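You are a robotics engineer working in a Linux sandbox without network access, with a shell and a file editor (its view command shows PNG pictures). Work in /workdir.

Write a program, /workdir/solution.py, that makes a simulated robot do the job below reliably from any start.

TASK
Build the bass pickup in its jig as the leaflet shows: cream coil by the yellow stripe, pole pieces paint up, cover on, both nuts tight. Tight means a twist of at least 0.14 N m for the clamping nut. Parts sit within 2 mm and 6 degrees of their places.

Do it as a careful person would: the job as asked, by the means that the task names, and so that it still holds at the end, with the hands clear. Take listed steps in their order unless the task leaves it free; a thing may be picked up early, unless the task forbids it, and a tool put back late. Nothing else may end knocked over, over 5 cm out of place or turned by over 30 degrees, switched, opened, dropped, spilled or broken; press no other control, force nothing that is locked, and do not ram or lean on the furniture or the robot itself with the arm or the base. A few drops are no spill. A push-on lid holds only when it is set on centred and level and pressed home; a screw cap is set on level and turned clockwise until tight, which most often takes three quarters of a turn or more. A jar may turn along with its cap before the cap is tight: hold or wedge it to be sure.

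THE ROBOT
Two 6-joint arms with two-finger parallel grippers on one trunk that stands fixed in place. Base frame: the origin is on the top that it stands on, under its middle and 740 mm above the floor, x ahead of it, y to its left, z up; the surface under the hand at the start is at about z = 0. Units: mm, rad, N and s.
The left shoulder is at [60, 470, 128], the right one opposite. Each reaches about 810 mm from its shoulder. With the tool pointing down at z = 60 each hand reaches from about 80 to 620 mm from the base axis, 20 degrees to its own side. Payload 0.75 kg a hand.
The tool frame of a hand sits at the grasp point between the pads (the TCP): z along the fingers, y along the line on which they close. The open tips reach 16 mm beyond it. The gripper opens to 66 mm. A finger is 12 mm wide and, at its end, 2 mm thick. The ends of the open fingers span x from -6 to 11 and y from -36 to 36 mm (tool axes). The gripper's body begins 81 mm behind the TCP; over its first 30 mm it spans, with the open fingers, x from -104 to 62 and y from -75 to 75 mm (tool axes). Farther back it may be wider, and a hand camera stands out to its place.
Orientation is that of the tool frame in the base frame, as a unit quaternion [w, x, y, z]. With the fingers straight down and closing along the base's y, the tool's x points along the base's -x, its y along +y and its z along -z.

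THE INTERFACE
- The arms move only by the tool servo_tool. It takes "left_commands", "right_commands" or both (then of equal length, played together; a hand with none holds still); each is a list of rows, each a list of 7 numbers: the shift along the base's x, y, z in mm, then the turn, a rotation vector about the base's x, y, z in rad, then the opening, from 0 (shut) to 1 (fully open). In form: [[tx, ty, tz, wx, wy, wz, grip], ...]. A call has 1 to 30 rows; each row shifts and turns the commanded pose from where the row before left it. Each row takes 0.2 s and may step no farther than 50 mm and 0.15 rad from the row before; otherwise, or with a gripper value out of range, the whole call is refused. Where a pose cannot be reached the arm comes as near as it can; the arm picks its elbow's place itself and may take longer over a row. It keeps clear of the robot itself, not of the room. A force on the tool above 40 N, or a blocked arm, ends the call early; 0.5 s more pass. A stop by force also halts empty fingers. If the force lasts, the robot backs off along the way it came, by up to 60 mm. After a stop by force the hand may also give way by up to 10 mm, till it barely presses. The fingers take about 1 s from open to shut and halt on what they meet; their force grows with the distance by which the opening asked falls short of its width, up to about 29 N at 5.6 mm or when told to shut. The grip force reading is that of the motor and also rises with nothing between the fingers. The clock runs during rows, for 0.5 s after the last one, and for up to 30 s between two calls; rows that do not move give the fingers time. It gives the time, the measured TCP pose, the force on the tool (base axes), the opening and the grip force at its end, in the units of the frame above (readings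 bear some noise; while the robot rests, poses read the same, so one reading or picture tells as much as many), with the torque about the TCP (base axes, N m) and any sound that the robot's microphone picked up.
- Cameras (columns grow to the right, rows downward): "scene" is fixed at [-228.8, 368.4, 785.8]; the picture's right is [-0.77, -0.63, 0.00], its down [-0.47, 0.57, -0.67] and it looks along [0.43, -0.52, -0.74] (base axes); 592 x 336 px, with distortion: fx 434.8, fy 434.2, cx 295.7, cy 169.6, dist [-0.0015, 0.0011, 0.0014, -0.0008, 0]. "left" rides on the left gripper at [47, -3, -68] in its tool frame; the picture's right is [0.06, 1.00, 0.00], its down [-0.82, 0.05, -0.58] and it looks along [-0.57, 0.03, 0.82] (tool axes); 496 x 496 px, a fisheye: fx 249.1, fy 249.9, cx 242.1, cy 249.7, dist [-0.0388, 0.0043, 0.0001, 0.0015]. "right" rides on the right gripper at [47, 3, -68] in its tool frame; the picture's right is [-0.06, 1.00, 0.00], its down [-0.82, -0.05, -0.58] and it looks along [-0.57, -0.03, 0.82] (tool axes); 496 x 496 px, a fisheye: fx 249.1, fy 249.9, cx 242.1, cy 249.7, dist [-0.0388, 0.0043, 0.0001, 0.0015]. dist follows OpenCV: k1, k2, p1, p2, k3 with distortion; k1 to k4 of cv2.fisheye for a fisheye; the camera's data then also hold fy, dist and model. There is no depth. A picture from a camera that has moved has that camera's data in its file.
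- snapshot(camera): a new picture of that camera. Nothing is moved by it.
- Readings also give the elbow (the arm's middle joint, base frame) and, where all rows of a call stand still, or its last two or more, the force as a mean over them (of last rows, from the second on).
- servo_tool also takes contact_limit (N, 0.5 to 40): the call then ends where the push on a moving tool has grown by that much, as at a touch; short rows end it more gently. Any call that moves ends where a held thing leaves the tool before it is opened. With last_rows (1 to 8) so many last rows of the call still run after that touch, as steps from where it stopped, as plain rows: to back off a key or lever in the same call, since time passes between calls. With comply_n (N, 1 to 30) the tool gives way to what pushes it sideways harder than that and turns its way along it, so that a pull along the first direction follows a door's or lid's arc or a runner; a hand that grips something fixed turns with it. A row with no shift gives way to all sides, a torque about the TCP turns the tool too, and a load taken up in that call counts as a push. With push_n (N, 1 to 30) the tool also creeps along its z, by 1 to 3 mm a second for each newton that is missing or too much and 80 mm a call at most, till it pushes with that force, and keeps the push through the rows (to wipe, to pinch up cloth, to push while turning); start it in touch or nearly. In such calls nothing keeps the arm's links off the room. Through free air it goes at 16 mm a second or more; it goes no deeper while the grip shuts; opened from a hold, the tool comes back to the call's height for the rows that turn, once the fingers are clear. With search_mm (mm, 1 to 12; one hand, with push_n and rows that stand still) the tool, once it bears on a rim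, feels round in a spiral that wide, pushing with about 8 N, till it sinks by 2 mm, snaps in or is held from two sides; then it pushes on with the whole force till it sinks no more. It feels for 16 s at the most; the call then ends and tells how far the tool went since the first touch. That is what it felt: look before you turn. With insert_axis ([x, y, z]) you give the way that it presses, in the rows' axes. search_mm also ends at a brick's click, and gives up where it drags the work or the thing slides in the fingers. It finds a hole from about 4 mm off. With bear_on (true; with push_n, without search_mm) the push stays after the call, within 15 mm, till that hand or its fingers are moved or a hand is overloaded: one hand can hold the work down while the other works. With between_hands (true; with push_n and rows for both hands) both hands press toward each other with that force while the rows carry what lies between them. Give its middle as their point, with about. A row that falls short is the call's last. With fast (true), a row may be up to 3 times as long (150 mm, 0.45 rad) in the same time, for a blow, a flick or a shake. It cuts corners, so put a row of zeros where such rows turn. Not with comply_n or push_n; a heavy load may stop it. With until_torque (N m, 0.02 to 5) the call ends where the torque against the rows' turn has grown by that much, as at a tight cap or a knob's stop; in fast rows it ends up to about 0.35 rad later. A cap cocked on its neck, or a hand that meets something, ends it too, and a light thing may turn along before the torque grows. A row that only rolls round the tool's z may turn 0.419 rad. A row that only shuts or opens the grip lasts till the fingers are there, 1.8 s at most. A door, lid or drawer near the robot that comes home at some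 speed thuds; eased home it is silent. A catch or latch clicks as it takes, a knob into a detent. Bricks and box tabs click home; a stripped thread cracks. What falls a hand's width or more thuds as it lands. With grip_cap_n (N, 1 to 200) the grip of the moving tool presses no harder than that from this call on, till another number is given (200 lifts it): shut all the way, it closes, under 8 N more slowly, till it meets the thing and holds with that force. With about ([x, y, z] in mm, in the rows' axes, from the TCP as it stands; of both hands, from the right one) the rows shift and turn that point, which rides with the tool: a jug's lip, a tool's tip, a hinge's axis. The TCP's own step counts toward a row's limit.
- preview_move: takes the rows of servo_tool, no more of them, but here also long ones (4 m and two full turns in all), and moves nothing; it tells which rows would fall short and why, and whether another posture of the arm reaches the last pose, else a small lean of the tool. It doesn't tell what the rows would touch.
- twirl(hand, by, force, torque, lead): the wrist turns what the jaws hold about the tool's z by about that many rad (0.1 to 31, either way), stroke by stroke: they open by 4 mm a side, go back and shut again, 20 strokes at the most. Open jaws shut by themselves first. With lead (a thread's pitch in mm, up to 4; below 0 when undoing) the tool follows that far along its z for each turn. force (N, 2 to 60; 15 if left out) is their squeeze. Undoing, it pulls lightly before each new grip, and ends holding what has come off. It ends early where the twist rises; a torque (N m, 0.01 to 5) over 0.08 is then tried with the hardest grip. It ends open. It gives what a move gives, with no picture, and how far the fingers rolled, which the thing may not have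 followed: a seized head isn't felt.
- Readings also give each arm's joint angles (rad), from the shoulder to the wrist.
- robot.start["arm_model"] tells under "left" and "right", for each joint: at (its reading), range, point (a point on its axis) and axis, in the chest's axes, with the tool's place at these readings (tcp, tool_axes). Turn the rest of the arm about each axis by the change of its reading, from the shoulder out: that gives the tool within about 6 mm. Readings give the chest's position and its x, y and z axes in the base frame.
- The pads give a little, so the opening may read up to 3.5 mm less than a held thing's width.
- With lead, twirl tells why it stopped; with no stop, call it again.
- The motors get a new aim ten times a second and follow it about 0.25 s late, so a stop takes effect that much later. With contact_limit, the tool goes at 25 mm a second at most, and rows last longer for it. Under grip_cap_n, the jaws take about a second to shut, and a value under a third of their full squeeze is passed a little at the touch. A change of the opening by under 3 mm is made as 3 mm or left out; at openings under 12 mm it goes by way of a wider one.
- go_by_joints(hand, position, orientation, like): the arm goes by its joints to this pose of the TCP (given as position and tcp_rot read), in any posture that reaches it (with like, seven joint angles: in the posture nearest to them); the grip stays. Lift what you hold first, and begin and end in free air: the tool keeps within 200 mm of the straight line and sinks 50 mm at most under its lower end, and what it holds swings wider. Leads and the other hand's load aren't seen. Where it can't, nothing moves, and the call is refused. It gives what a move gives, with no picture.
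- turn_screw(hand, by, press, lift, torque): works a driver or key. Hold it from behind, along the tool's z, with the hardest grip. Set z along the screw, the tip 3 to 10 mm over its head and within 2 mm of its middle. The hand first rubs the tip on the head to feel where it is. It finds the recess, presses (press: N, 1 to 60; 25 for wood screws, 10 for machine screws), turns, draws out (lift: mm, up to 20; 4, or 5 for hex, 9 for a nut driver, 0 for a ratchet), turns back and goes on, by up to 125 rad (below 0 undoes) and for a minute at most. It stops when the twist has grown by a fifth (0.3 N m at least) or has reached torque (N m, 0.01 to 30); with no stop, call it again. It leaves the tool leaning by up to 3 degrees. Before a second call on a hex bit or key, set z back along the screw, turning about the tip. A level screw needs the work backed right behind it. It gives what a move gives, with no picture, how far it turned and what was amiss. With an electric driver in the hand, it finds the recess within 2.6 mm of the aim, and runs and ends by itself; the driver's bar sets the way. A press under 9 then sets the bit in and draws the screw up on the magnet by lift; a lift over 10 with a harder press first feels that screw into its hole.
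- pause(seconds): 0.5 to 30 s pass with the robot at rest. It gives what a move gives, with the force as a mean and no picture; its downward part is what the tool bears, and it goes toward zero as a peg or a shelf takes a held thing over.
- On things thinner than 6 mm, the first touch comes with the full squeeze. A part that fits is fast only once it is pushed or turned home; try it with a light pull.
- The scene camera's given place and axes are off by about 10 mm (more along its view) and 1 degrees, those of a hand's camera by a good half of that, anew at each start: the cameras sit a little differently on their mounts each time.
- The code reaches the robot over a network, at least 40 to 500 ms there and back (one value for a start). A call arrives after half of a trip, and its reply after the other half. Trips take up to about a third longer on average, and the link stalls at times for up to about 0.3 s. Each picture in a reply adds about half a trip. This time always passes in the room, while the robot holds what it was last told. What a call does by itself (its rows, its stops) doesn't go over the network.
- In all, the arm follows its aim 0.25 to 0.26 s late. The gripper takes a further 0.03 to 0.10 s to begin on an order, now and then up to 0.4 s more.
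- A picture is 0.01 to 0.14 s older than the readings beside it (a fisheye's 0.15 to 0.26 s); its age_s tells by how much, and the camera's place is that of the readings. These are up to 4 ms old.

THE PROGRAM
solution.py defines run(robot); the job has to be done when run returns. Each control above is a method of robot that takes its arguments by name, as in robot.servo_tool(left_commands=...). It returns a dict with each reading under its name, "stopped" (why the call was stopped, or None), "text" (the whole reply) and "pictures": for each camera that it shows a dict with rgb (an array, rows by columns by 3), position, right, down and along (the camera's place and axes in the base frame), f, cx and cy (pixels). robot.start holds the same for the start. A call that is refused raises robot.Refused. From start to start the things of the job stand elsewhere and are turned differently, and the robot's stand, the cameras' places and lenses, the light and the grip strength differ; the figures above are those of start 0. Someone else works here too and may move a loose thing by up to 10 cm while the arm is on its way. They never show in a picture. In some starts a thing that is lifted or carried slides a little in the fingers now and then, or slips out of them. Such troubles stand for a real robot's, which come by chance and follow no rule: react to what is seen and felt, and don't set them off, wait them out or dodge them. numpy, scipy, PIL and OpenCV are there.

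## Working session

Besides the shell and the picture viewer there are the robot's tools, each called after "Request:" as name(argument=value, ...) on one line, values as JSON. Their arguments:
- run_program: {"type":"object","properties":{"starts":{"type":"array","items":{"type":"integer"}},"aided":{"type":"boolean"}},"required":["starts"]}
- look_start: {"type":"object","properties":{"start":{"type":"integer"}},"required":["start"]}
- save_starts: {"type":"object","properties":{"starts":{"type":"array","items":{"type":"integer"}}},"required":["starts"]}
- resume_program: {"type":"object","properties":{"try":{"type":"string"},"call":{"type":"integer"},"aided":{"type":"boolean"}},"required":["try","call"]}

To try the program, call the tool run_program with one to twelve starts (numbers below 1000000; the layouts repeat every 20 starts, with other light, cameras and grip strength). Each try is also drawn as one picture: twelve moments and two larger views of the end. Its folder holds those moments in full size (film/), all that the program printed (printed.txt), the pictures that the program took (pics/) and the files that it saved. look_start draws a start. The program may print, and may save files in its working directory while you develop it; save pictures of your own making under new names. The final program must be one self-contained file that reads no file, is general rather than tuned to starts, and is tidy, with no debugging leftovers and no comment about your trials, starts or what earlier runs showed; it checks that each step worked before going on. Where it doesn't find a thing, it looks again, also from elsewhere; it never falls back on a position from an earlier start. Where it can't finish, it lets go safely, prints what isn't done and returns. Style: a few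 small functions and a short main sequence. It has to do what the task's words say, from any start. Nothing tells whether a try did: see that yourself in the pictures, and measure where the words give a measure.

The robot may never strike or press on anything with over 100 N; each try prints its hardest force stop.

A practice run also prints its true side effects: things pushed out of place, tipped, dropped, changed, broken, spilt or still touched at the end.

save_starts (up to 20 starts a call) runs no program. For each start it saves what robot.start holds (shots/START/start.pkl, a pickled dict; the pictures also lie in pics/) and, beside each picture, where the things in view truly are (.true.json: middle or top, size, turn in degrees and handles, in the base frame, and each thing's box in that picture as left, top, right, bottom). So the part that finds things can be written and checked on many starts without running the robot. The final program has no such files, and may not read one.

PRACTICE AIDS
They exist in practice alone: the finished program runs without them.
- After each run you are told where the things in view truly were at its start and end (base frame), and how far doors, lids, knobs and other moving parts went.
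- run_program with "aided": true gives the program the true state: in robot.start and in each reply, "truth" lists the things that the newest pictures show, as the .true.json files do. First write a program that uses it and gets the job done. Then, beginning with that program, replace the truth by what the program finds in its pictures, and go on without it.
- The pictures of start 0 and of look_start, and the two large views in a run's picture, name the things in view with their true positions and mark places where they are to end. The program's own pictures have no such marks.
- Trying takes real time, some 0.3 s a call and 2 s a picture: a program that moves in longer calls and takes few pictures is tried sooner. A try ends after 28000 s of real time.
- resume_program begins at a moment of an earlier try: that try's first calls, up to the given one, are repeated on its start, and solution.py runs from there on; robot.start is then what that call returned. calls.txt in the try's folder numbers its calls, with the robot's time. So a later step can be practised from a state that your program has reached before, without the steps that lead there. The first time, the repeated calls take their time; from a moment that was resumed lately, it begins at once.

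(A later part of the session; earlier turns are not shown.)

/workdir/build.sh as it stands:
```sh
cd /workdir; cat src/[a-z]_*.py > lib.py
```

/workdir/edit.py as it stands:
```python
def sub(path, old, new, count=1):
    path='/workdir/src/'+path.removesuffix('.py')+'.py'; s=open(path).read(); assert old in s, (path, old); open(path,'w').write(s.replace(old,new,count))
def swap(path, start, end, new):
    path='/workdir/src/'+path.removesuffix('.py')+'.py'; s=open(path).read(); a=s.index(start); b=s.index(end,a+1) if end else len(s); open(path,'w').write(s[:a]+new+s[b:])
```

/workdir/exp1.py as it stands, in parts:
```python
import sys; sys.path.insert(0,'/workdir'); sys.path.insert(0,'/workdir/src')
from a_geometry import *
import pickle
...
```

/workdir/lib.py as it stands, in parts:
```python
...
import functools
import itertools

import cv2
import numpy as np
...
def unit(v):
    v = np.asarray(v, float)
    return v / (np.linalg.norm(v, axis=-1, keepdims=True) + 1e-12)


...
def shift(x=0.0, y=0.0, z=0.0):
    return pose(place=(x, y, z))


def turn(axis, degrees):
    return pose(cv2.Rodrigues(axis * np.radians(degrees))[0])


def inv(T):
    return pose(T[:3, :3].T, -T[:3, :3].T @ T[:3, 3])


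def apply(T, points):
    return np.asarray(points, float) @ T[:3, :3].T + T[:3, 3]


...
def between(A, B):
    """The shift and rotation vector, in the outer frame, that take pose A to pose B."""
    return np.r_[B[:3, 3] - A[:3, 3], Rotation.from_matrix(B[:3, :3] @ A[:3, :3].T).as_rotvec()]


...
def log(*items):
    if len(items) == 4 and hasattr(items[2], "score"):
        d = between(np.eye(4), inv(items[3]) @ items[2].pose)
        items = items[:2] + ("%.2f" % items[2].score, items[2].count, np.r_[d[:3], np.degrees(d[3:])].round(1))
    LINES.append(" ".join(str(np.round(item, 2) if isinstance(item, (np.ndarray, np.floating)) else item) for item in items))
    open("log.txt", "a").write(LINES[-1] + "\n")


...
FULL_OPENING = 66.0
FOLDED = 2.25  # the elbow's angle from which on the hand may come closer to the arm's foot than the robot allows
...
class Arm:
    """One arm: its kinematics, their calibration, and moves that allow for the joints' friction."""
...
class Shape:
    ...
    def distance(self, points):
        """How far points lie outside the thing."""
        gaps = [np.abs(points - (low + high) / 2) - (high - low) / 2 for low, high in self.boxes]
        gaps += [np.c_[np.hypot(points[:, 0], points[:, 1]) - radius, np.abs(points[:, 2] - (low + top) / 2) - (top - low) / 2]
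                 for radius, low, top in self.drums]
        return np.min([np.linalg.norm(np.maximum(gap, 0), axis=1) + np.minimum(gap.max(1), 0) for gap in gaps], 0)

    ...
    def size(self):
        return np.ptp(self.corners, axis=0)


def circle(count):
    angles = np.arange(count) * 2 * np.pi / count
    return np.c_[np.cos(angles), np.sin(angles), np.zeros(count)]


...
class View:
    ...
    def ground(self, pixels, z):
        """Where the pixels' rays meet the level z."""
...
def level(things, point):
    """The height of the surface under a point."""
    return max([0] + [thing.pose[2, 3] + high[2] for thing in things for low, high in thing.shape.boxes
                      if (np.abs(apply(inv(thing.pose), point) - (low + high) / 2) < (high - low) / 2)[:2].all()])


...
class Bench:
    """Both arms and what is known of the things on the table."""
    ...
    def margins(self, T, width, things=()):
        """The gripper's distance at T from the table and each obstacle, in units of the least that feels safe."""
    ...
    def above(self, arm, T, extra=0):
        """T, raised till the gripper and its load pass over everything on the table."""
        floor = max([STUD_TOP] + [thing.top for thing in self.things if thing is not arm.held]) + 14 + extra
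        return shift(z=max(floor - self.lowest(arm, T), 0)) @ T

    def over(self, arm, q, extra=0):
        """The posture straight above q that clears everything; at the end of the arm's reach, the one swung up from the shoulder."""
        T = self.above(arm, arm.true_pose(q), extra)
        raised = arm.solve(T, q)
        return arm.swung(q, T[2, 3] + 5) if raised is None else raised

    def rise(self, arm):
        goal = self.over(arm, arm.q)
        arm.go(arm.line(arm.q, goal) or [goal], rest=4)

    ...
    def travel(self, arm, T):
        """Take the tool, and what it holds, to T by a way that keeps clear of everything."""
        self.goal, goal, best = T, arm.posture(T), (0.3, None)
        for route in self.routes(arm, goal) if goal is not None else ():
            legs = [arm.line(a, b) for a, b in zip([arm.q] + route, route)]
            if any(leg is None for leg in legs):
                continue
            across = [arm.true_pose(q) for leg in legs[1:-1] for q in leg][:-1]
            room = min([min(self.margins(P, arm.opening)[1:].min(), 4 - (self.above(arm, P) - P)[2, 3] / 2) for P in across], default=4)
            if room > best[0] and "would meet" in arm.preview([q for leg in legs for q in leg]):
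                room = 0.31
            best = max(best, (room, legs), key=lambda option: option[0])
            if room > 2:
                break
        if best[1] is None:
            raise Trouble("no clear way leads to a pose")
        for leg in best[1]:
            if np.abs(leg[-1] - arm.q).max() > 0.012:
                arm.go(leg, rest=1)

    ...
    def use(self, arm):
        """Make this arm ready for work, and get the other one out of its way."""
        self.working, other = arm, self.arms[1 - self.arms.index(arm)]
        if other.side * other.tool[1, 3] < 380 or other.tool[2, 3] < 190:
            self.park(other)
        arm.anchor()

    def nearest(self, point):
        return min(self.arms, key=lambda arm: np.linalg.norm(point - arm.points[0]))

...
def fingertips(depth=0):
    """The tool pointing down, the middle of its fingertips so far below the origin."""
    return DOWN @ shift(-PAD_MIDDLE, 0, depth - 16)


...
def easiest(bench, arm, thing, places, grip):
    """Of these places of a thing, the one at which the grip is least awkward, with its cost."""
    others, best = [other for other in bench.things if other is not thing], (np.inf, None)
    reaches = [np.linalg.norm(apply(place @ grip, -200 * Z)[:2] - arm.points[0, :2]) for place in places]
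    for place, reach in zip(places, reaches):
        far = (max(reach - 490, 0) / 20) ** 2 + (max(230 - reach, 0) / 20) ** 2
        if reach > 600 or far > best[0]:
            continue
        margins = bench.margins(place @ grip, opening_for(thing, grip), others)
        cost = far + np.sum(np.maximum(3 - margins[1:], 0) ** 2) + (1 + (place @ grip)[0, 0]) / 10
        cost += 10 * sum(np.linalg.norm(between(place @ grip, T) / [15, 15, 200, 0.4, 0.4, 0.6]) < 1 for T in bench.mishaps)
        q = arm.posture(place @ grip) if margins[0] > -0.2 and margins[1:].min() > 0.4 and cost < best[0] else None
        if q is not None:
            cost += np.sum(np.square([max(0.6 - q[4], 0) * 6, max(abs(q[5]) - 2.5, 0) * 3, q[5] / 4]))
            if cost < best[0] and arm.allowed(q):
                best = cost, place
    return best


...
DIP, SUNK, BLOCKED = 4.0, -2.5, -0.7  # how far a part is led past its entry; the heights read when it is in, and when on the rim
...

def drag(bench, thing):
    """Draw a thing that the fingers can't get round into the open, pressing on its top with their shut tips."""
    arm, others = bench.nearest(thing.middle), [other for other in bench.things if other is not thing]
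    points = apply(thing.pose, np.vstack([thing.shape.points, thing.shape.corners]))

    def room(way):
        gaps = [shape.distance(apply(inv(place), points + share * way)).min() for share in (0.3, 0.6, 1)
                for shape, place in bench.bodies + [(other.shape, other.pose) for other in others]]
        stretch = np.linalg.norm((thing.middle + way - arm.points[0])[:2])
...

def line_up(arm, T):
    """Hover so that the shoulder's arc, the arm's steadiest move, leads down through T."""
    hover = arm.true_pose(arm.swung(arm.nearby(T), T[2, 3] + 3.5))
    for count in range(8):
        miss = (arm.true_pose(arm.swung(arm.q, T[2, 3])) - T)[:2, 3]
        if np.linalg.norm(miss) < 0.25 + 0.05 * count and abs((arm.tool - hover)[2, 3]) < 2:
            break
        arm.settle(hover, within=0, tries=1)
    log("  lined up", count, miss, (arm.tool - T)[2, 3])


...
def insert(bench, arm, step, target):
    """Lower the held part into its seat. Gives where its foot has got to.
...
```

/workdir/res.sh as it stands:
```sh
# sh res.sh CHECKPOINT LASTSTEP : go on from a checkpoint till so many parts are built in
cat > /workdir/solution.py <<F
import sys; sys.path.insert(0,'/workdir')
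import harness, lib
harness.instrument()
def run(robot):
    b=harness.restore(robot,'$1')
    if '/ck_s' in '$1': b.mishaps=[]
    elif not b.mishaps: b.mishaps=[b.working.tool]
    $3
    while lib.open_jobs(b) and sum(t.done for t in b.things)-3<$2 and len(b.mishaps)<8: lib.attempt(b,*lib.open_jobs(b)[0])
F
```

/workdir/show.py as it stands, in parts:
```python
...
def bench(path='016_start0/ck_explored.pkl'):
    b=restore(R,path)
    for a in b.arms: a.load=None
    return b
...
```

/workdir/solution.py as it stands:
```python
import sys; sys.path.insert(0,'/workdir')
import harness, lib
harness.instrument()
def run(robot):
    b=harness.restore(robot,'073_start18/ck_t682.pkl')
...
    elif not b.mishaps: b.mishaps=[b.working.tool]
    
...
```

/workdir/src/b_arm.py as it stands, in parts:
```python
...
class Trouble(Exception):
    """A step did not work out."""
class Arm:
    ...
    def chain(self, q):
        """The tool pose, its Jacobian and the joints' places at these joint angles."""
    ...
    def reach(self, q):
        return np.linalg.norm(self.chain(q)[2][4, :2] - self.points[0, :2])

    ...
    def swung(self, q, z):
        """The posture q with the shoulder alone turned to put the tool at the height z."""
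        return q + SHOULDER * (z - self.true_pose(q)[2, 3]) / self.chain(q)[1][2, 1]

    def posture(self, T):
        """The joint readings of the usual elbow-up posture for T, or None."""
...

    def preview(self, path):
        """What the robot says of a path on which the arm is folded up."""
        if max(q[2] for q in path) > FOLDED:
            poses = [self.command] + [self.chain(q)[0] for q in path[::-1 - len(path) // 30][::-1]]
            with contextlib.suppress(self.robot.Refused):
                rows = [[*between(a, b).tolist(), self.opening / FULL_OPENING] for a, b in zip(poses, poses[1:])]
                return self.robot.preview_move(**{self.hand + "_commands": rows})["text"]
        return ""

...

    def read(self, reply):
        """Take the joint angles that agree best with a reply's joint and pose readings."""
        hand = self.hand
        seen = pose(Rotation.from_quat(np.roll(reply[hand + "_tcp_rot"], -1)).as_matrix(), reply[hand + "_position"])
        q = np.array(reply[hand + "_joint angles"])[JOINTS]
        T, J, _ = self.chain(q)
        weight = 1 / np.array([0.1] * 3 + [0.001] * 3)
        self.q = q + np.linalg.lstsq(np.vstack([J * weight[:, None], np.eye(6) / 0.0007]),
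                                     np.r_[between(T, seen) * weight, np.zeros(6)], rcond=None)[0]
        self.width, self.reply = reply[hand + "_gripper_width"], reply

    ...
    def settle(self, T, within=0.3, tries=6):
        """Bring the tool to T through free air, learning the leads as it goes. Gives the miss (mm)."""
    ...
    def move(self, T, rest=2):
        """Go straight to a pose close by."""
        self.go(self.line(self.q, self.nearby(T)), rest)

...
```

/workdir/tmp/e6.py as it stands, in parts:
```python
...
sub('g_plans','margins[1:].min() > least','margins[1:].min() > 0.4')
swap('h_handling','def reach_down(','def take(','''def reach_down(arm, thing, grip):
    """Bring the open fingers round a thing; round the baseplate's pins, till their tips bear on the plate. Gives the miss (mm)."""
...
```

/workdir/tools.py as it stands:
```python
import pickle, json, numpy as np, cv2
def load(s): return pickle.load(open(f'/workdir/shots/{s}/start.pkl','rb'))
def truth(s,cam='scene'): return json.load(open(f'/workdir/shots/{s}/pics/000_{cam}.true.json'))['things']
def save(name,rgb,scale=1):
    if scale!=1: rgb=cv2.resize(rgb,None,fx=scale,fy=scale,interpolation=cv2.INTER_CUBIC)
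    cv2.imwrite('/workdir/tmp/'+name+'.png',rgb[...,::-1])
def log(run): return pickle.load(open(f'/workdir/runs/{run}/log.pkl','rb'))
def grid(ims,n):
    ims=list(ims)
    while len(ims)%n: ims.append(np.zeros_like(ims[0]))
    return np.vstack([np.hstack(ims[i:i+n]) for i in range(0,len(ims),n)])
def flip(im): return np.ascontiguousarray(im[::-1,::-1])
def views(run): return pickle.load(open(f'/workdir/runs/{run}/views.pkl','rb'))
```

```bash
cd /workdir; grep -v "^ \[\|   round\|   flat" runs/079_start18/log.txt | cut -c1-250 | grep "TROUBLE\|FETCH\|STOP\|DRAG\|PREVIEW\|checkpoint"; grep -c preview runs/079_start18/calls.txt
```

```text
checkpoint t682 call 682
PREVIEW right hand would fall short: row 1 (row 1: the arm would meet the robot's body; short by 136.0 mm and 0.785 rad; no clear posture reaches the last pose from here; it does with the tool turned by [0.14
PREVIEW right hand would fall short: row 1 (row 1: the arm would meet the robot's body; short by 133.0 mm and 0.576 rad; no clear posture reaches the last pose from here)
PREVIEW right hand would fall short: row 1 (row 1: joint 6 at its end (1 is at the shoulder); short by 110.0 mm and 1.204 rad; another posture of the arm reaches the last pose)
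PREVIEW right hand would fall short: row 1 (row 1: joint 6 at its end (1 is at the shoulder); short by 118.0 mm and 1.257 rad; another posture of the arm reaches the last pose)
PREVIEW right hand would fall short: row 1 (row 1: joint 6 at its end (1 is at the shoulder); short by 133.0 mm and 1.396 rad; another posture of the arm reaches the last pose)
PREVIEW right hand would fall short: row 1 (row 1: joint 6 at its end (1 is at the shoulder); short by 101.0 mm and 1.117 rad; another posture of the arm reaches the last pose)
PREVIEW right hand would fall short: row 1 (row 1: joint 6 at its end (1 is at the shoulder); short by 107.0 mm and 1.187 rad; another posture of the arm reaches the last pose)
PREVIEW right hand would fall short: row 1 (row 1: joint 6 at its end (1 is at the shoulder); short by 96.0 mm and 1.152 rad; another posture of the arm reaches the last pose)
PREVIEW right hand would fall short: row 1 (row 1: joint 6 at its end (1 is at the shoulder); short by 102.0 mm and 1.204 rad; another posture of the arm reaches the last pose)
PREVIEW right hand would fall short: row 1 (row 1: joint 6 at its end (1 is at the shoulder); short by 117.0 mm and 1.326 rad; another posture of the arm reaches the last pose)
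DRAG blue [  -9.58 -356.21    4.55] [-0.21 -0.98  0.  ]
PREVIEW right hand would fall short: row 1 (row 1: the arm would meet the robot's body; short by 40.0 mm and 0.227 rad; another posture of the arm reaches the last pose)
PREVIEW right hand would fall short: row 1 (row 1: the arm would meet the robot's body; short by 102.0 mm and 1.902 rad; no clear posture reaches the last pose from here)
PREVIEW right hand would fall short: row 1 (row 1: joint 6 at its end (1 is at the shoulder); short by 121.0 mm and 1.815 rad; another posture of the arm reaches the last pose)
PREVIEW right hand would fall short: row 1 (row 1: joint 6 at its end (1 is at the shoulder); short by 123.0 mm and 2.059 rad; another posture of the arm reaches the last pose)
PREVIEW right hand would fall short: row 1 (row 1: joint 6 at its end (1 is at the shoulder); short by 116.0 mm and 1.309 rad; another posture of the arm reaches the last pose)
PREVIEW right hand would fall short: row 1 (row 1: joint 6 at its end (1 is at the shoulder); short by 117.0 mm and 1.798 rad; another posture of the arm reaches the last pose)
PREVIEW right hand would fall short: row 1 (row 1: joint 6 at its end (1 is at the shoulder); short by 104.0 mm and 0.803 rad; another posture of the arm reaches the last pose)
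PREVIEW right hand would fall short: row 1 (row 1: joint 6 at its end (1 is at the shoulder); short by 111.0 mm and 0.838 rad; another posture of the arm reaches the last pose)
PREVIEW right hand would fall short: row 1 (row 1: joint 6 at its end (1 is at the shoulder); short by 116.0 mm and 1.082 rad; another posture of the arm reaches the last pose)
PREVIEW right hand would fall short: row 1 (row 1: joint 6 at its end (1 is at the shoulder); short by 119.0 mm and 1.326 rad; another posture of the arm reaches the last pose)
PREVIEW right hand would fall short: row 1 (row 1: joint 6 at its end (1 is at the shoulder); short by 122.0 mm and 1.588 rad; another posture of the arm reaches the last pose)
PREVIEW right hand would fall short: row 1 (row 1: joint 6 at its end (1 is at the shoulder); short by 124.0 mm and 1.833 rad; another posture of the arm reaches the last pose)
PREVIEW right hand would fall short: row 1 (row 1: joint 6 at its end (1 is at the shoulder); short by 125.0 mm and 2.112 rad; another posture of the arm reaches the last pose)
PREVIEW right hand would fall short: row 1 (row 1: joint 6 at its end (1 is at the shoulder); short by 127.0 mm and 2.356 rad; another posture of the arm reaches the last pose)
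PREVIEW right hand would fall short: row 1 (row 1: joint 6 at its end (1 is at the shoulder); short by 128.0 mm and 2.618 rad; another posture of the arm reaches the last pose)
PREVIEW right hand would fall short: row 1 (row 1: joint 6 at its end (1 is at the shoulder); short by 128.0 mm and 2.862 rad; another posture of the arm reaches the last pose)
PREVIEW right hand would fall short: row 1 (row 1: the arm would meet the robot's body; short by 28.0 mm and 0.436 rad; no clear posture reaches the last pose from here; it does with the tool turned by [-0.22
PREVIEW right hand would fall short: row 1 (row 1: joint 6 at its end (1 is at the shoulder); short by 114.0 mm and 0.873 rad; no clear posture reaches the last pose from here; it does with the tool turned by
PREVIEW right hand would fall short: row 1 (row 1: joint 6 at its end (1 is at the shoulder); short by 119.0 mm and 1.117 rad; another posture of the arm reaches the last pose)
PREVIEW right hand would fall short: row 1 (row 1: joint 6 at its end (1 is at the shoulder); short by 123.0 mm and 1.361 rad; another posture of the arm reaches the last pose)
PREVIEW right hand would fall short: row 1 (row 1: joint 6 at its end (1 is at the shoulder); short by 125.0 mm and 1.623 rad; another posture of the arm reaches the last pose)
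PREVIEW right hand would fall short: row 1 (row 1: joint 6 at its end (1 is at the shoulder); short by 127.0 mm and 1.868 rad; another posture of the arm reaches the last pose)
PREVIEW right hand would fall short: row 1 (row 1: joint 6 at its end (1 is at the shoulder); short by 129.0 mm and 2.129 rad; another posture of the arm reaches the last pose)
PREVIEW right hand would fall short: row 1 (row 1: joint 6 at its end (1 is at the shoulder); short by 124.0 mm and 1.012 rad; no clear posture reaches the last pose from here; it does with the tool turned by
PREVIEW right hand would fall short: row 1 (row 1: joint 6 at its end (1 is at the shoulder); short by 129.0 mm and 1.239 rad; no clear posture reaches the last pose from here; it does with the tool turned by
PREVIEW right hand would fall short: row 1 (row 1: joint 6 at its end (1 is at the shoulder); short by 133.0 mm and 1.484 rad; another posture of the arm reaches the last pose)
PREVIEW right hand would fall short: row 1 (row 1: joint 6 at its end (1 is at the shoulder); short by 100.0 mm and 1.239 rad; another posture of the arm reaches the last pose)
PREVIEW right hand would fall short: row 1 (row 1: joint 6 at its end (1 is at the shoulder); short by 148.0 mm and 1.833 rad; another posture of the arm reaches the last pose)
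PREVIEW right hand would fall short: row 1 (row 1: joint 6 at its end (1 is at the shoulder); short by 149.0 mm and 2.112 rad; another posture of the arm reaches the last pose)
PREVIEW right hand would fall short: row 1 (row 1: joint 6 at its end (1 is at the shoulder); short by 151.0 mm and 2.339 rad; another posture of the arm reaches the last pose)
PREVIEW right hand would fall short: row 1 (row 1: joint 6 at its end (1 is at the shoulder); short by 143.0 mm and 1.833 rad; another posture of the arm reaches the last pose)
PREVIEW right hand would fall short: row 1 (row 1: joint 6 at its end (1 is at the shoulder); short by 127.0 mm and 0.628 rad; another posture of the arm reaches the last pose)
PREVIEW right hand would fall short: row 1 (row 1: joint 6 at its end (1 is at the shoulder); short by 124.0 mm and 0.401 rad; another posture of the arm reaches the last pose)
PREVIEW right hand would fall short: row 1 (row 1: joint 6 at its end (1 is at the shoulder); short by 132.0 mm and 0.628 rad; another posture of the arm reaches the last pose)
PREVIEW right hand would fall short: row 1 (row 1: joint 6 at its end (1 is at the shoulder); short by 138.0 mm and 0.873 rad; another posture of the arm reaches the last pose)
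PREVIEW right hand would fall short: row 1 (row 1: joint 6 at its end (1 is at the shoulder); short by 143.0 mm and 1.117 rad; another posture of the arm reaches the last pose)
PREVIEW right hand would fall short: row 1 (row 1: joint 6 at its end (1 is at the shoulder); short by 147.0 mm and 1.361 rad; another posture of the arm reaches the last pose)
PREVIEW right hand would fall short: row 1 (row 1: joint 6 at its end (1 is at the shoulder); short by 151.0 mm and 1.85 rad; another posture of the arm reaches the last pose)
PREVIEW right hand would fall short: row 1 (row 1: joint 6 at its end (1 is at the shoulder); short by 153.0 mm and 2.129 rad; another posture of the arm reaches the last pose)
PREVIEW right hand would fall short: row 1 (row 1: joint 6 at its end (1 is at the shoulder); short by 138.0 mm and 1.798 rad; another posture of the arm reaches the last pose)
PREVIEW right hand would fall short: row 1 (row 1: joint 6 at its end (1 is at the shoulder); short by 128.0 mm and 0.873 rad; another posture of the arm reaches the last pose)
PREVIEW right hand would fall short: row 1 (row 1: joint 6 at its end (1 is at the shoulder); short by 135.0 mm and 0.681 rad; another posture of the arm reaches the last pose)
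PREVIEW right hand would fall short: row 1 (row 1: joint 6 at its end (1 is at the shoulder); short by 141.0 mm and 0.89 rad; another posture of the arm reaches the last pose)
PREVIEW right hand would fall short: row 1 (row 1: joint 6 at its end (1 is at the shoulder); short by 146.0 mm and 1.134 rad; another posture of the arm reaches the last pose)
PREVIEW right hand would fall short: row 1 (row 1: joint 6 at its end (1 is at the shoulder); short by 150.0 mm and 1.396 rad; another posture of the arm reaches the last pose)
PREVIEW right hand would fall short: row 1 (row 1: joint 6 at its end (1 is at the shoulder); short by 120.0 mm and 0.942 rad; another posture of the arm reaches the last pose)
PREVIEW right hand would fall short: row 1 (row 1: joint 6 at its end (1 is at the shoulder); short by 143.0 mm and 0.82 rad; no clear posture reaches the last pose from here; it does with the tool turned by 
PREVIEW right hand would fall short: row 1 (row 1: joint 6 at its end (1 is at the shoulder); short by 150.0 mm and 1.03 rad; another posture of the arm reaches the last pose)
PREVIEW right hand would fall short: row 1 (row 1: joint 6 at its end (1 is at the shoulder); short by 156.0 mm and 1.257 rad; another posture of the arm reaches the last pose)
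PREVIEW right hand would fall short: row 1 (row 1: joint 6 at its end (1 is at the shoulder); short by 160.0 mm and 1.501 rad; another posture of the arm reaches the last pose)
PREVIEW right hand would fall short: row 1 (row 1: joint 6 at its end (1 is at the shoulder); short by 123.0 mm and 0.925 rad; another posture of the arm reaches the last pose)
PREVIEW right hand would fall short: row 1 (row 1: joint 6 at its end (1 is at the shoulder); short by 178.0 mm and 1.85 rad; another posture of the arm reaches the last pose)
PREVIEW right hand would fall short: row 1 (row 1: joint 6 at its end (1 is at the shoulder); short by 180.0 mm and 2.112 rad; another posture of the arm reaches the last pose)
PREVIEW right hand would fall short: row 1 (row 1: joint 6 at its end (1 is at the shoulder); short by 181.0 mm and 2.374 rad; another posture of the arm reaches the last pose)
PREVIEW right hand would fall short: row 1 (row 1: joint 6 at its end (1 is at the shoulder); short by 174.0 mm and 1.85 rad; another posture of the arm reaches the last pose)
PREVIEW right hand would fall short: row 1 (row 1: joint 6 at its end (1 is at the shoulder); short by 167.0 mm and 1.1 rad; another posture of the arm reaches the last pose)
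PREVIEW right hand would fall short: row 1 (row 1: joint 6 at its end (1 is at the shoulder); short by 169.0 mm and 1.361 rad; another posture of the arm reaches the last pose)
PREVIEW right hand would fall short: row 1 (row 1: joint 6 at its end (1 is at the shoulder); short by 144.0 mm and 0.209 rad; another posture of the arm reaches the last pose)
PREVIEW right hand would fall short: row 1 (row 1: joint 6 at its end (1 is at the shoulder); short by 156.0 mm and 0.419 rad; another posture of the arm reaches the last pose)
PREVIEW right hand would fall short: row 1 (row 1: joint 6 at its end (1 is at the shoulder); short by 163.0 mm and 0.646 rad; another posture of the arm reaches the last pose)
PREVIEW right hand would fall short: row 1 (row 1: joint 6 at its end (1 is at the shoulder); short by 169.0 mm and 0.89 rad; another posture of the arm reaches the last pose)
PREVIEW right hand would fall short: row 1 (row 1: joint 6 at its end (1 is at the shoulder); short by 174.0 mm and 1.134 rad; another posture of the arm reaches the last pose)
PREVIEW right hand would fall short: row 1 (row 1: joint 6 at its end (1 is at the shoulder); short by 169.0 mm and 1.833 rad; another posture of the arm reaches the last pose)
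PREVIEW right hand would fall short: row 1 (row 1: joint 6 at its end (1 is at the shoulder); short by 159.0 mm and 0.89 rad; another posture of the arm reaches the last pose)
PREVIEW right hand would fall short: row 1 (row 1: joint 6 at its end (1 is at the shoulder); short by 162.0 mm and 1.117 rad; another posture of the arm reaches the last pose)
PREVIEW right hand would fall short: row 1 (row 1: joint 6 at its end (1 is at the shoulder); short by 157.0 mm and 0.489 rad; another posture of the arm reaches the last pose)
PREVIEW right hand would fall short: row 1 (row 1: joint 6 at its end (1 is at the shoulder); short by 165.0 mm and 0.698 rad; another posture of the arm reaches the last pose)
PREVIEW right hand would fall short: row 1 (row 1: joint 6 at its end (1 is at the shoulder); short by 172.0 mm and 0.925 rad; another posture of the arm reaches the last pose)
PREVIEW right hand would fall short: row 1 (row 1: joint 6 at its end (1 is at the shoulder); short by 177.0 mm and 1.152 rad; another posture of the arm reaches the last pose)
PREVIEW right hand would fall short: row 1 (row 1: joint 6 at its end (1 is at the shoulder); short by 163.0 mm and 0.681 rad; another posture of the arm reaches the last pose)
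PREVIEW right hand would fall short: row 1 (row 1: joint 6 at its end (1 is at the shoulder); short by 173.0 mm and 0.855 rad; another posture of the arm reaches the last pose)
PREVIEW right hand would fall short: row 1 (row 1: joint 6 at its end (1 is at the shoulder); short by 180.0 mm and 1.047 rad; another posture of the arm reaches the last pose)
PREVIEW right hand would fall short: row 1 (row 1: joint 6 at its end (1 is at the shoulder); short by 186.0 mm and 1.274 rad; another posture of the arm reaches the last pose)
PREVIEW right hand would fall short: row 1 (row 1: joint 6 at its end (1 is at the shoulder); short by 154.0 mm and 0.977 rad; another posture of the arm reaches the last pose)
PREVIEW right hand would fall short: row 1 (row 1: joint 6 at its end (1 is at the shoulder); short by 200.0 mm and 0.89 rad; another posture of the arm reaches the last pose)
PREVIEW right hand would fall short: row 1 (row 1: joint 6 at its end (1 is at the shoulder); short by 207.0 mm and 1.868 rad; another posture of the arm reaches the last pose)
PREVIEW right hand would fall short: row 1 (row 1: joint 6 at its end (1 is at the shoulder); short by 209.0 mm and 2.112 rad; another posture of the arm reaches the last pose)
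PREVIEW right hand would fall short: row 1 (row 1: joint 6 at its end (1 is at the shoulder); short by 210.0 mm and 2.374 rad; another posture of the arm reaches the last pose)
PREVIEW right hand would fall short: row 1 (row 1: joint 6 at its end (1 is at the shoulder); short by 179.0 mm and 0.227 rad; another posture of the arm reaches the last pose)
PREVIEW right hand would fall short: row 1 (row 1: joint 6 at its end (1 is at the shoulder); short by 197.0 mm and 0.681 rad; another posture of the arm reaches the last pose)
PREVIEW right hand would fall short: row 1 (row 1: joint 6 at its end (1 is at the shoulder); short by 202.0 mm and 0.908 rad; another posture of the arm reaches the last pose)
PREVIEW right hand would fall short: row 1 (row 1: joint 6 at its end (1 is at the shoulder); short by 202.0 mm and 1.868 rad; another posture of the arm reaches the last pose)
PREVIEW right hand would fall short: row 1 (row 1: joint 6 at its end (1 is at the shoulder); short by 195.0 mm and 1.134 rad; another posture of the arm reaches the last pose)
PREVIEW right hand would fall short: row 1 (row 1: joint 6 at its end (1 is at the shoulder); short by 161.0 mm and 0.227 rad; another posture of the arm reaches the last pose)
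PREVIEW right hand would fall short: row 1 (row 1: joint 6 at its end (1 is at the shoulder); short by 180.0 mm and 0.314 rad; another posture of the arm reaches the last pose)
PREVIEW right hand would fall short: row 1 (row 1: joint 6 at its end (1 is at the shoulder); short by 191.0 mm and 0.506 rad; another posture of the arm reaches the last pose)
PREVIEW right hand would fall short: row 1 (row 1: joint 6 at its end (1 is at the shoulder); short by 199.0 mm and 0.716 rad; another posture of the arm reaches the last pose)
PREVIEW right hand would fall short: row 1 (row 1: joint 6 at its end (1 is at the shoulder); short by 205.0 mm and 0.942 rad; another posture of the arm reaches the last pose)
PREVIEW right hand would fall short: row 1 (row 1: joint 6 at its end (1 is at the shoulder); short by 186.0 mm and 1.414 rad; another posture of the arm reaches the last pose)
PREVIEW right hand would fall short: row 1 (row 1: joint 6 at its end (1 is at the shoulder); short by 183.0 mm and 0.559 rad; another posture of the arm reaches the last pose)
PREVIEW right hand would fall short: row 1 (row 1: joint 6 at its end (1 is at the shoulder); short by 195.0 mm and 0.698 rad; another posture of the arm reaches the last pose)
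PREVIEW right hand would fall short: row 1 (row 1: joint 6 at its end (1 is at the shoulder); short by 205.0 mm and 0.855 rad; another posture of the arm reaches the last pose)
PREVIEW right hand would fall short: row 1 (row 1: joint 6 at its end (1 is at the shoulder); short by 212.0 mm and 1.065 rad; another posture of the arm reaches the last pose)
PREVIEW right hand would fall short: row 1 (row 1: the arm would meet the robot's body; short by 69.0 mm and 0.82 rad; another posture of the arm reaches the last pose)
FETCH blue right 61.7 [   2.1  -359.47    4.62] [-0.12 -0.99  0.  ] to [ 245.   -311.34    4.55] lean 45
PREVIEW right hand would fall short: row 10, 11, 12, 13, 14 (row 10: the arm would meet the robot's body; short by 8.0 mm and 0.122 rad; no clear posture reaches the last pose from here; it does with the tool
PREVIEW right hand would fall short: row 26 (row 26: the arm would meet the robot's body; short by 19.0 mm and 0.07 rad; no clear posture reaches the last pose from here; it does with the tool turned by [0.31
PREVIEW right hand would fall short: row 22 (row 22: the arm would meet the robot's body; short by 13.0 mm and 0.07 rad; no clear posture reaches the last pose from here; it does with the tool turned by [0.31
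PREVIEW right hand would fall short: row 24, 25 (row 24: the arm would meet the robot's body; short by 9.0 mm and 0.052 rad; no clear posture reaches the last pose from here; it does with the tool turned by [
PREVIEW right hand would fall short: row 14 (row 14: the arm would meet the robot's body; short by 25.0 mm and 0.017 rad; no clear posture reaches the last pose from here; it does with the tool turned by [0.3
PREVIEW right hand would fall short: row 26 (row 26: the arm would meet the robot's body; short by 25.0 mm and 0.0 rad; no clear posture reaches the last pose from here; it does with the tool turned by [0.314
PREVIEW right hand would fall short: row 23 (row 23: the arm would meet the robot's body; short by 25.0 mm and 0.0 rad; no clear posture reaches the last pose from here; it does with the tool turned by [0.314
PREVIEW right hand would fall short: row 25 (row 25: the arm would meet the robot's body; short by 24.0 mm and 0.0 rad; no clear posture reaches the last pose from here; it does with the tool turned by [0.314
PREVIEW right hand would fall short: row 15, 16 (row 15: the arm would meet the robot's body; short by 5.0 mm and 0.0 rad; no clear posture reaches the last pose from here; it does with the tool turned by [0.
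PREVIEW right hand would fall short: row 27, 28 (row 27: the arm would meet the robot's body; short by 5.0 mm and 0.0 rad; no clear posture reaches the last pose from here; it does with the tool turned by [0.
PREVIEW right hand would fall short: row 24, 25 (row 24: the arm would meet the robot's body; short by 5.0 mm and 0.0 rad; no clear posture reaches the last pose from here; it does with the tool turned by [0.
PREVIEW right hand would fall short: row 26, 27 (row 26: the arm would meet the robot's body; short by 6.0 mm and 0.0 rad; no clear posture reaches the last pose from here; it does with the tool turned by [0.
PREVIEW right hand would fall short: row 28, 29 (row 28: the arm would meet the robot's body; short by 5.0 mm and 0.0 rad; no clear posture reaches the last pose from here; it does with the tool turned by [0.
STOP right [  39.65 -334.91   92.35] ["right hand out of reach, approached as far as the arm can: row 19 (row 19: the arm would meet the robot's body; short by 5.0 mm and 0.07 rad)"]
TROUBLE right hand out of reach, approached as far as the arm can
checkpoint t1074 call 1074
PREVIEW right hand would fall short: row 1 (row 1: the arm would meet the robot's body; short by 130.0 mm and 0.855 rad; no clear posture reaches the last pose from here; it does with the tool turned by [-0.1
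FETCH blue right 64.1 [ 131.12 -167.      9.7 ] [ 0.  0. -1.] to [250.    30.     4.55] lean 45
PREVIEW left hand would fall short: row 1 (row 1: joint 6 at its end (1 is at the shoulder); short by 165.0 mm and 2.827 rad; another posture of the arm reaches the last pose)
PREVIEW left hand would fall short: row 1 (row 1: joint 6 at its end (1 is at the shoulder); short by 159.0 mm and 1.292 rad; another posture of the arm reaches the last pose)
PREVIEW left hand would fall short: row 1 (row 1: joint 6 at its end (1 is at the shoulder); short by 161.0 mm and 1.536 rad; another posture of the arm reaches the last pose)
PREVIEW left hand would fall short: row 1 (row 1: joint 6 at its end (1 is at the shoulder); short by 164.0 mm and 1.798 rad; another posture of the arm reaches the last pose)
PREVIEW left hand would fall short: row 1 (row 1: joint 6 at its end (1 is at the shoulder); short by 162.0 mm and 1.309 rad; another posture of the arm reaches the last pose)
PREVIEW left hand would fall short: row 1 (row 1: joint 6 at its end (1 is at the shoulder); short by 165.0 mm and 1.571 rad; another posture of the arm reaches the last pose)
PREVIEW left hand would fall short: row 1 (row 1: joint 6 at its end (1 is at the shoulder); short by 171.0 mm and 1.431 rad; another posture of the arm reaches the last pose)
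FETCH blue left 27.7 [248.38  42.96   4.47] [0.03 1.   0.  ] to [170. 160.   0.] lean 50
FETCH blue left 5.2 [170.19 159.48  10.  ] [0. 0. 1.] to [130.49   9.29  30.  ] lean 0
[69] checkpoint s5 call 1320
314
```

```bash
cd /workdir; cat > tmp/e.py <<'E'
import sys; sys.path.insert(0,'/workdir')
from edit import *
swap('b_arm','    def preview(self, path):','    def read(self, reply):','''    def barred(self, path):
        """Whether the robot, which keeps a wide berth round the arm's foot, would not go to the end of a path."""
        if max(q[2] for q in path) > FOLDED:
            poses = [self.command] + [self.chain(q)[0] for q in path[::-1 - len(path) // 30][::-1]]
            rows = [[*between(a, b).tolist(), self.opening / FULL_OPENING] for a, b in zip(poses, poses[1:])]
            with contextlib.suppress(self.robot.Refused):
                return "would meet" in self.robot.preview_move(**{self.hand + "_commands": rows})["text"]
        return False

    def allowed(self, q):
        """Whether the robot lets the arm come down into this posture."""
        key = tuple(q.round(2))
        if key not in self.verdicts:
            aloft = self.swung(q, 150) - 0.4 * ELBOW
            self.verdicts[key] = not self.barred([*np.linspace(self.swung(self.q, 250), aloft, 6), q])
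        return self.verdicts[key]

''')
E
cat > tmp/a.py <<'E'
import sys; sys.path.insert(0,'/workdir')
from show import *
import re
D=pickle.load(open('runs/077_start18/prev.pkl','rb'))
print([d[2] for d in D if '9, 10' in d[2] or 'another' in d[2]])
E
python tmp/a.py; grep -h PREVIEW runs/079_start18/log.txt | grep -c "last pose"; grep -h PREVIEW runs/079_start18/log.txt | grep -v "last pose" | head -3
```

```text
["right hand would fall short: row 10 (row 10: the arm would meet the robot's body; short by 4.0 mm and 0.017 rad; another posture of the arm reaches the last pose)", "right hand would fall short: row 9, 10 (row 9: the arm would meet the robot's body; short by 4.0 mm and 0.017 rad; no clear posture reaches the last pose from here; it does with the tool turned by [-0.314, -0.332, -0.244] rad about the base axes)"]
125
```

```bash
cd /workdir; cat > tmp/e.py <<'E'
import sys; sys.path.insert(0,'/workdir')
from edit import *
swap('b_arm','    def preview(self, path):','    def read(self, reply):','''    def barred(self, path):
        """For postures along a path, up to its last, whether the robot would stop short of them to keep clear of itself."""
        if max(q[2] for q in path) > FOLDED:
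            poses = [self.command] + [self.chain(q)[0] for q in path[::-1 - len(path) // 30][::-1]]
            rows = [[*between(a, b).tolist(), self.opening / FULL_OPENING] for a, b in zip(poses, poses[1:])]
            with contextlib.suppress(self.robot.Refused):
                text = self.robot.preview_move(**{self.hand + "_commands": rows})["text"]
                return [str(row + 1) in re.findall(r"\\d+", text.partition("(")[0]) for row in range(len(rows))]
        return [False]

    def allowed(self, q):
        """Whether the robot lets the arm come down into this posture."""
        key = tuple(q.round(2))
        if key not in self.verdicts:
            self.verdicts[key] = not self.barred([*np.linspace(self.q, self.swung(q, 100), 9)[1:], q])[-1]
        return self.verdicts[key]

''')
sub('f_bench','"would meet" in arm.preview([q for leg in legs for q in leg])','any(arm.barred([q for leg in legs for q in leg]))')
sub('a_geometry','import itertools\n','import itertools\nimport re\n')
E
python tmp/e.py; sh build.sh; grep -n "^import\|^from" lib.py; sh res.sh 079_start18/ck_t1074.pkl 7
```

```text
1:import collections
2:import contextlib
3:import functools
4:import itertools
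5:import re
7:import cv2
8:import numpy as np
9:from scipy.optimize import least_squares
10:from scipy.spatial.transform import Rotation
```

Request:
resume_program(try="079_start18", call=1074)

```text
start 18: the program ran to its end; ended at 4202 s after 1095 calls; force stops 0; side effects: none; picture: runs/080_start18/film.png
truly, at the start (base frame, mm): pickup baseplate middle [83.0, 235.0, 18.0], turned -90.0 degrees; pickup coil middle [208.0, 132.0, 6.0], turned 140.0 degrees; pole piece middle [-7.0, -145.0, 10.0], turned 33.0 degrees; pole piece middle [72.0, -250.0, 14.0], turned -90.0 degrees; pole piece middle [57.0, -140.0, 10.0], turned -86.0 degrees; pole piece middle [275.0, -179.0, 10.0], turned -154.0 degrees; pickup coil middle [170.0, 357.0, 6.0], turned 95.0 degrees; pole piece middle [104.0, -145.0, 5.0], turned -169.0 degrees; pole piece middle [-4.0, -344.0, 10.0], turned -124.0 degrees; pole piece middle [-68.0, -267.0, 10.0], turned -85.0 degrees; pickup cover middle [341.0, 244.0, 10.0], turned -135.0 degrees; clamping nut middle [275.0, -132.0, 11.0], turned 50.0 degrees; clamping nut middle [217.0, -267.0, 11.0], turned 177.0 degrees; leaflet middle [440.0, -74.0, 133.0], turned -96.0 degrees
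truly, at the end (base frame, mm): pickup baseplate middle [113.0, 0.0, 32.0], turned -90.0 degrees; pickup coil middle [96.0, 0.0, 36.0], turned 90.0 degrees; pole piece middle [-7.0, -145.0, 10.0], turned 33.0 degrees; pole piece middle [57.0, -140.0, 10.0], turned -86.0 degrees; pole piece middle [275.0, -179.0, 10.0], turned -154.0 degrees; pickup coil middle [129.0, 0.0, 36.0], turned -90.0 degrees; pole piece middle [129.0, 9.0, 40.0], turned 134.0 degrees; pole piece middle [10.0, -358.0, 5.0], turned 172.0 degrees; pickup cover middle [341.0, 244.0, 10.0], turned -135.0 degrees; clamping nut middle [273.0, -133.0, 10.0], turned 50.0 degrees
Mishap on trying to fit a blue pole: right hand out of reach, approached as far as the arm can
Mishap on trying to fit a blue pole: right hand out of reach, approached as far as the arm can
Mishap on trying to fit a blue pole: right hand out of reach, approached as far as the arm can
Mishap on trying to fit a blue pole: right hand out of reach, approached as far as the arm can
Mishap on trying to fit a blue pole: right hand out of reach, approached as far as the arm can
Mishap on trying to fit a blue pole: right hand out of reach, approached as far as the arm can
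Mishap on trying to fit a blue pole: right hand out of reach, approached as far as the arm can
Mishap on trying to fit a blue pole: right hand out of reach, approached as far as the arm can
```

```bash
cd /workdir; grep -v "^ \[\|   round\|   flat" runs/080_start18/log.txt | cut -c1-150 | grep "TROUBLE\|FETCH\|STOP\|DRAG\|checkpoint" | head -40; grep -c preview runs/080_start18/calls.txt; grep -c PREVIEW runs/080_start18/log.txt
```

```text
checkpoint t1074 call 1074
FETCH blue right 65.5 [ 131.33 -166.66    9.38] [-0.   -0.01 -1.  ] to [250.    30.     4.55] lean 45
FETCH blue left 27.8 [252.34  40.87   4.38] [0.01 1.   0.  ] to [170. 160.   0.] lean 50
FETCH blue left 5.2 [169.74 159.56  10.  ] [0. 0. 1.] to [130.49   9.29  30.  ] lean 0
[39] checkpoint s5 call 1307
FETCH blue right 62.1 [   1.89 -359.4     4.41] [-0.11 -0.99 -0.  ] to [ 245.   -311.34    4.55] lean 45
STOP right [  38.98 -334.91   91.99] ["right hand out of reach, approached as far as the arm can: row 19 (row 19: the arm would meet the robot's body;
TROUBLE right hand out of reach, approached as far as the arm can
checkpoint t1360 call 1360
FETCH blue right 72.0 [   2.09 -359.62    4.43] [-0.11 -0.99 -0.  ] to [ 245.   -311.34    4.55] lean 45
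STOP right [  39.26 -334.7    92.14] ["right hand out of reach, approached as far as the arm can: row 19 (row 19: the arm would meet the robot's body;
TROUBLE right hand out of reach, approached as far as the arm can
checkpoint t1439 call 1439
FETCH blue right 82.1 [   2.15 -359.5     4.61] [-0.12 -0.99  0.  ] to [ 245.   -311.34    4.55] lean 45
STOP right [  37.59 -335.67   92.3 ] ["right hand out of reach, approached as far as the arm can: row 20 (row 20: the arm would meet the robot's body;
TROUBLE right hand out of reach, approached as far as the arm can
checkpoint t1518 call 1518
FETCH blue right 92.5 [   1.8  -359.56    4.42] [-0.09 -1.   -0.  ] to [ 245.   -311.34    4.55] lean 45
STOP right [  37.92 -335.2    91.43] ["right hand out of reach, approached as far as the arm can: row 21 (row 21: the arm would meet the robot's body;
TROUBLE right hand out of reach, approached as far as the arm can
checkpoint t1596 call 1596
FETCH blue right 101.4 [   1.88 -359.69    4.44] [-0.12 -0.99 -0.  ] to [250.   -10.     4.55] lean 45
STOP right [  39.94 -335.05   91.9 ] ["right hand out of reach, approached as far as the arm can: row 19 (row 19: the arm would meet the robot's body;
TROUBLE right hand out of reach, approached as far as the arm can
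checkpoint t1725 call 1725
FETCH blue right 112.7 [   1.79 -359.62    4.45] [-0.07 -1.    0.  ] to [250.   -10.     4.55] lean 45
STOP right [  37.47 -335.48   91.33] ["right hand out of reach, approached as far as the arm can: row 19 (row 19: the arm would meet the robot's body;
TROUBLE right hand out of reach, approached as far as the arm can
checkpoint t1861 call 1861
FETCH blue right 121.7 [   1.92 -359.53    4.51] [-0.11 -0.99 -0.  ] to [250.   -10.     4.55] lean 45
STOP right [  40.47 -333.96   91.66] ["right hand out of reach, approached as far as the arm can: row 19 (row 19: the arm would meet the robot's body;
TROUBLE right hand out of reach, approached as far as the arm can
checkpoint t1986 call 1986
DRAG blue [   1.85 -359.72    4.52] [-0.12 -0.99  0.  ]
FETCH blue right 132.1 [   7.71 -357.08    4.43] [-0.1 -1.  -0. ] to [250.   -10.     4.55] lean 45
STOP right [  32.87 -337.11   89.02] ["right hand out of reach, approached as far as the arm can: row 23 (row 23: the arm would meet the robot's body;
TROUBLE right hand out of reach, approached as far as the arm can
566
109
```

```bash
cd /workdir; cat > tmp/e.py <<'E'
import sys; sys.path.insert(0,'/workdir')
from edit import *
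swap('h_handling','def drag(bench, thing):','def line_up(','''def way_out(bench, arm, thing):
    """The short shift that brings a thing best into the open and into the arm's reach."""
    def room(way):
        gaps = [shape.distance(apply(inv(place), points + share * way)).min() for share in (0.3, 0.6, 1) for shape, place in obstacles]
        stretch = np.linalg.norm((thing.middle + way - arm.points[0])[:2])
        return np.minimum(gaps, 30).sum() + min(bench.ground.room(points + way).min(), 100) - max(stretch, 530) + min(stretch, 230)

    points = apply(thing.pose, np.vstack([thing.shape.points, thing.shape.corners]))
    obstacles = bench.bodies + [(other.shape, other.pose) for other in bench.things if other is not thing]
    return max(40 * circle(16), key=room)


def drag(bench, thing):
    """Draw a thing that the fingers can't get round into the open with their shut tips: from behind it, or else by its top."""
    def touches(tips, way):
        poses = [shift(*tips) @ turn(Z, angle) @ turn(Y, lean) @ fingertips() for lean in (0, 20, -20, 40) for angle in range(0, 360, 45)]
        rooms = [min(bench.margins(P, 0, others)[1:].min() for P in (T, shift(*way) @ T)) for T in poses]
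        return [(poses[index], way) for index in np.argsort(-np.minimum(rooms, 3), kind="stable") if rooms[index] > 0.4]

    arm, others = bench.nearest(thing.middle), [other for other in bench.things if other is not thing]
    way = way_out(bench, arm, thing)
    rear = thing.middle + unit(way) * ((apply(thing.pose, thing.shape.corners) - thing.middle) @ unit(way)).min()
    options = [(T, way) for gap in (9, 16) for behind in [rear - gap * unit(way)]
               for T, _ in touches([*behind[:2], level(others, behind) + DIP + 1.5], way)
               if bench.margins(T @ shift(z=DIP), 0, [thing])[-1] > 1]
    thick = thing.shape.size[2] if thing.upright else thing.shape.size[0]
    top = apply(thing.pose, thick * Z) if thing.upright else [*apply(thing.pose, 0.8 * thing.shape.size * Z)[:2], thing.top]
    options += touches(top, way + Z * np.clip(level(others, top + way) + thick - top[2], -10, 0))
    for T, way in options:
        if all(bench.open_to(arm, arm.posture(P)) for P in (T, shift(*way) @ T)):
            break
    else:
        raise Trouble(f"the {thing.name} lies where the hand can't get at it")
    bench.use(arm)
    arm.opening = 0
    bench.travel(arm, bench.above(arm, T))
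    arm.settle(shift(z=5) @ T, within=1, tries=3)
    for share in np.linspace(0, 1.5, 6):
        if (arm.tool - T)[:3, 3] @ way < 0.9 * way @ way:
            arm.move(shift(*share * way - DIP * Z) @ T)
            log("  drag", (arm.tool - T)[:3, 3], arm.reply[arm.hand + "_ft_force"])
    bench.rise(arm)


''')
sub('f_bench','''    def rise(self, arm):''','''    def open_to(self, arm, q):
        """Whether the arm may come down into a posture from above."""
        return q is not None and (q[2] < FOLDED or arm.allowed(q) and arm.allowed(self.over(arm, q)))

    def rise(self, arm):''')
sub('g_plans','arm.allowed(q)','bench.open_to(arm, q)')
sub('b_arm','lets the arm come down into this posture','lets the arm take this posture')
E
python tmp/e.py; sh build.sh; cat > tmp/a.py <<'E'
import sys; sys.path.insert(0,'/workdir')
from show import *
b=bench('080_start18/ck_t1360.pkl'); thing=[t for t in b.things if t.kind=='blue' and not t.done][0]
Arm.allowed=lambda s,q: True
def stop(s,arm,T): print(T, arm.posture(T)); raise SystemExit
Bench.travel=stop; Bench.use=lambda s,a:0
print(thing.middle, way_out(b,b.arms[1],thing)); drag(b,thing)
E
python tmp/a.py; sh res.sh 073_start18/ck_t682.pkl 7 "b.things=[t for t in b.things]; lib.recover=lambda b,s,r=lib.recover,n=[0]: (n.append(0), lib.unload(b,b.working) if len(n)==2 else r(b,s))"; sed -i 's/-3<7 /-3<6 /' solution.py; cat solution.py
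```

```text
[   1.89 -359.4     4.55] [-15.31  36.96   0.  ]
[[  -0.     -1.     -0.      1.23]
 [  -0.94    0.     -0.34 -357.07]
 [   0.34    0.     -0.94   79.55]
 [   0.      0.      0.      1.  ]] [ 1.89 -0.4   2.54  0.1   1.34  0.33]
import sys; sys.path.insert(0,'/workdir')
import harness, lib
harness.instrument()
def run(robot):
    b=harness.restore(robot,'073_start18/ck_t682.pkl')
    if '/ck_s' in '073_start18/ck_t682.pkl': b.mishaps=[]
    elif not b.mishaps: b.mishaps=[b.working.tool]
    b.things=[t for t in b.things]; lib.recover=lambda b,s,r=lib.recover,n=[0]: (n.append(0), lib.unload(b,b.working) if len(n)==2 else r(b,s))
    while lib.open_jobs(b) and sum(t.done for t in b.things)-3<6 and len(b.mishaps)<8: lib.attempt(b,*lib.open_jobs(b)[0])
```

```bash
cd /workdir; cat > tmp/e.py <<'E'
import sys; sys.path.insert(0,'/workdir')
from edit import *
swap('h_handling','def way_out(bench, arm, thing):','    bench.use(arm)\n    arm.opening = 0','''def ways_out(bench, arm, thing):
    """Short shifts that bring a thing farther into the open and into the arm's reach, the best first."""
    def room(way):
        gaps = [shape.distance(apply(inv(place), points + share * way)).min() for share in (0.3, 0.6, 1) for shape, place in obstacles]
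        stretch = np.linalg.norm((thing.middle + way - arm.points[0])[:2])
        return np.minimum(gaps, 30).sum() + min(bench.ground.room(points + way).min(), 100) - max(stretch, 530) + min(stretch, 230)

    points = apply(thing.pose, np.vstack([thing.shape.points, thing.shape.corners]))
    obstacles = bench.bodies + [(other.shape, other.pose) for other in bench.things if other is not thing]
    best, *rest = sorted(40 * circle(16), key=room, reverse=True)
    return [best] + [way for way in rest[:5] if room(way) > room(np.zeros(3))]


def strokes(bench, thing, ways):
    """Poses of the shut fingers, each with a shift from there that draws a thing along: from behind it, or else by its top."""
    def touches(tips, way):
        poses = [shift(*tips) @ turn(Z, angle) @ turn(Y, lean) @ fingertips() for lean in (0, 20, -20, 40) for angle in range(0, 360, 45)]
        rooms = [min(bench.margins(P, 0, others)[1:].min() for P in (T, shift(*way) @ T)) for T in poses]
        return [(poses[index], way) for index in np.argsort(-np.minimum(rooms, 3), kind="stable") if rooms[index] > 0.4]

    others = [other for other in bench.things if other is not thing]
    for way in ways:
        behind = thing.middle + unit(way) * (((apply(thing.pose, thing.shape.corners) - thing.middle) @ unit(way)).min() - 11)
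        yield from (stroke for stroke in touches([*behind[:2], level(others, behind) + DIP + 1.5], way)
                    if bench.margins(shift(z=-DIP) @ stroke[0], 0, [thing])[-1] > 1)
    thick = thing.shape.size[2] if thing.upright else thing.shape.size[0]
    top = apply(thing.pose, thick * Z) if thing.upright else [*apply(thing.pose, 0.8 * thing.shape.size * Z)[:2], thing.top]
    yield from touches(top, ways[0] + Z * np.clip(level(others, top + ways[0]) + thick - top[2], -10, 0))


def drag(bench, thing):
    """Draw a thing that the fingers can't get round into the open."""
    arm = bench.nearest(thing.middle)
    for T, way in strokes(bench, thing, ways_out(bench, arm, thing)):
        if all(bench.open_to(arm, arm.posture(P)) for P in (T, shift(*way) @ T)):
            break
    else:
        raise Trouble(f"the {thing.name} lies where the hand can't get at it")
''')
E
python tmp/e.py; sh build.sh; sed -i 's/way_out/ways_out/' tmp/a.py; python tmp/a.py;  sh res.sh 073_start18/ck_t682.pkl 7 "step=lib.open_jobs(b)[0][1]; lib.unload(b,b.working); b.mishaps=[]; lib.build(b,step); return"
```

```text
[   1.89 -359.4     4.55] [array([-15.31,  36.96,   0.  ]), array([ 0., 40.,  0.]), array([-28.28,  28.28,   0.  ]), array([15.31, 36.96,  0.  ]), array([-36.96,  15.31,   0.  ]), array([28.28, 28.28,  0.  ])]
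[[  -0.     -1.     -0.      1.23]
 [  -0.94    0.     -0.34 -357.07]
 [   0.34    0.     -0.94   79.55]
 [   0.      0.      0.      1.  ]] [ 1.89 -0.4   2.54  0.1   1.34  0.33]
```

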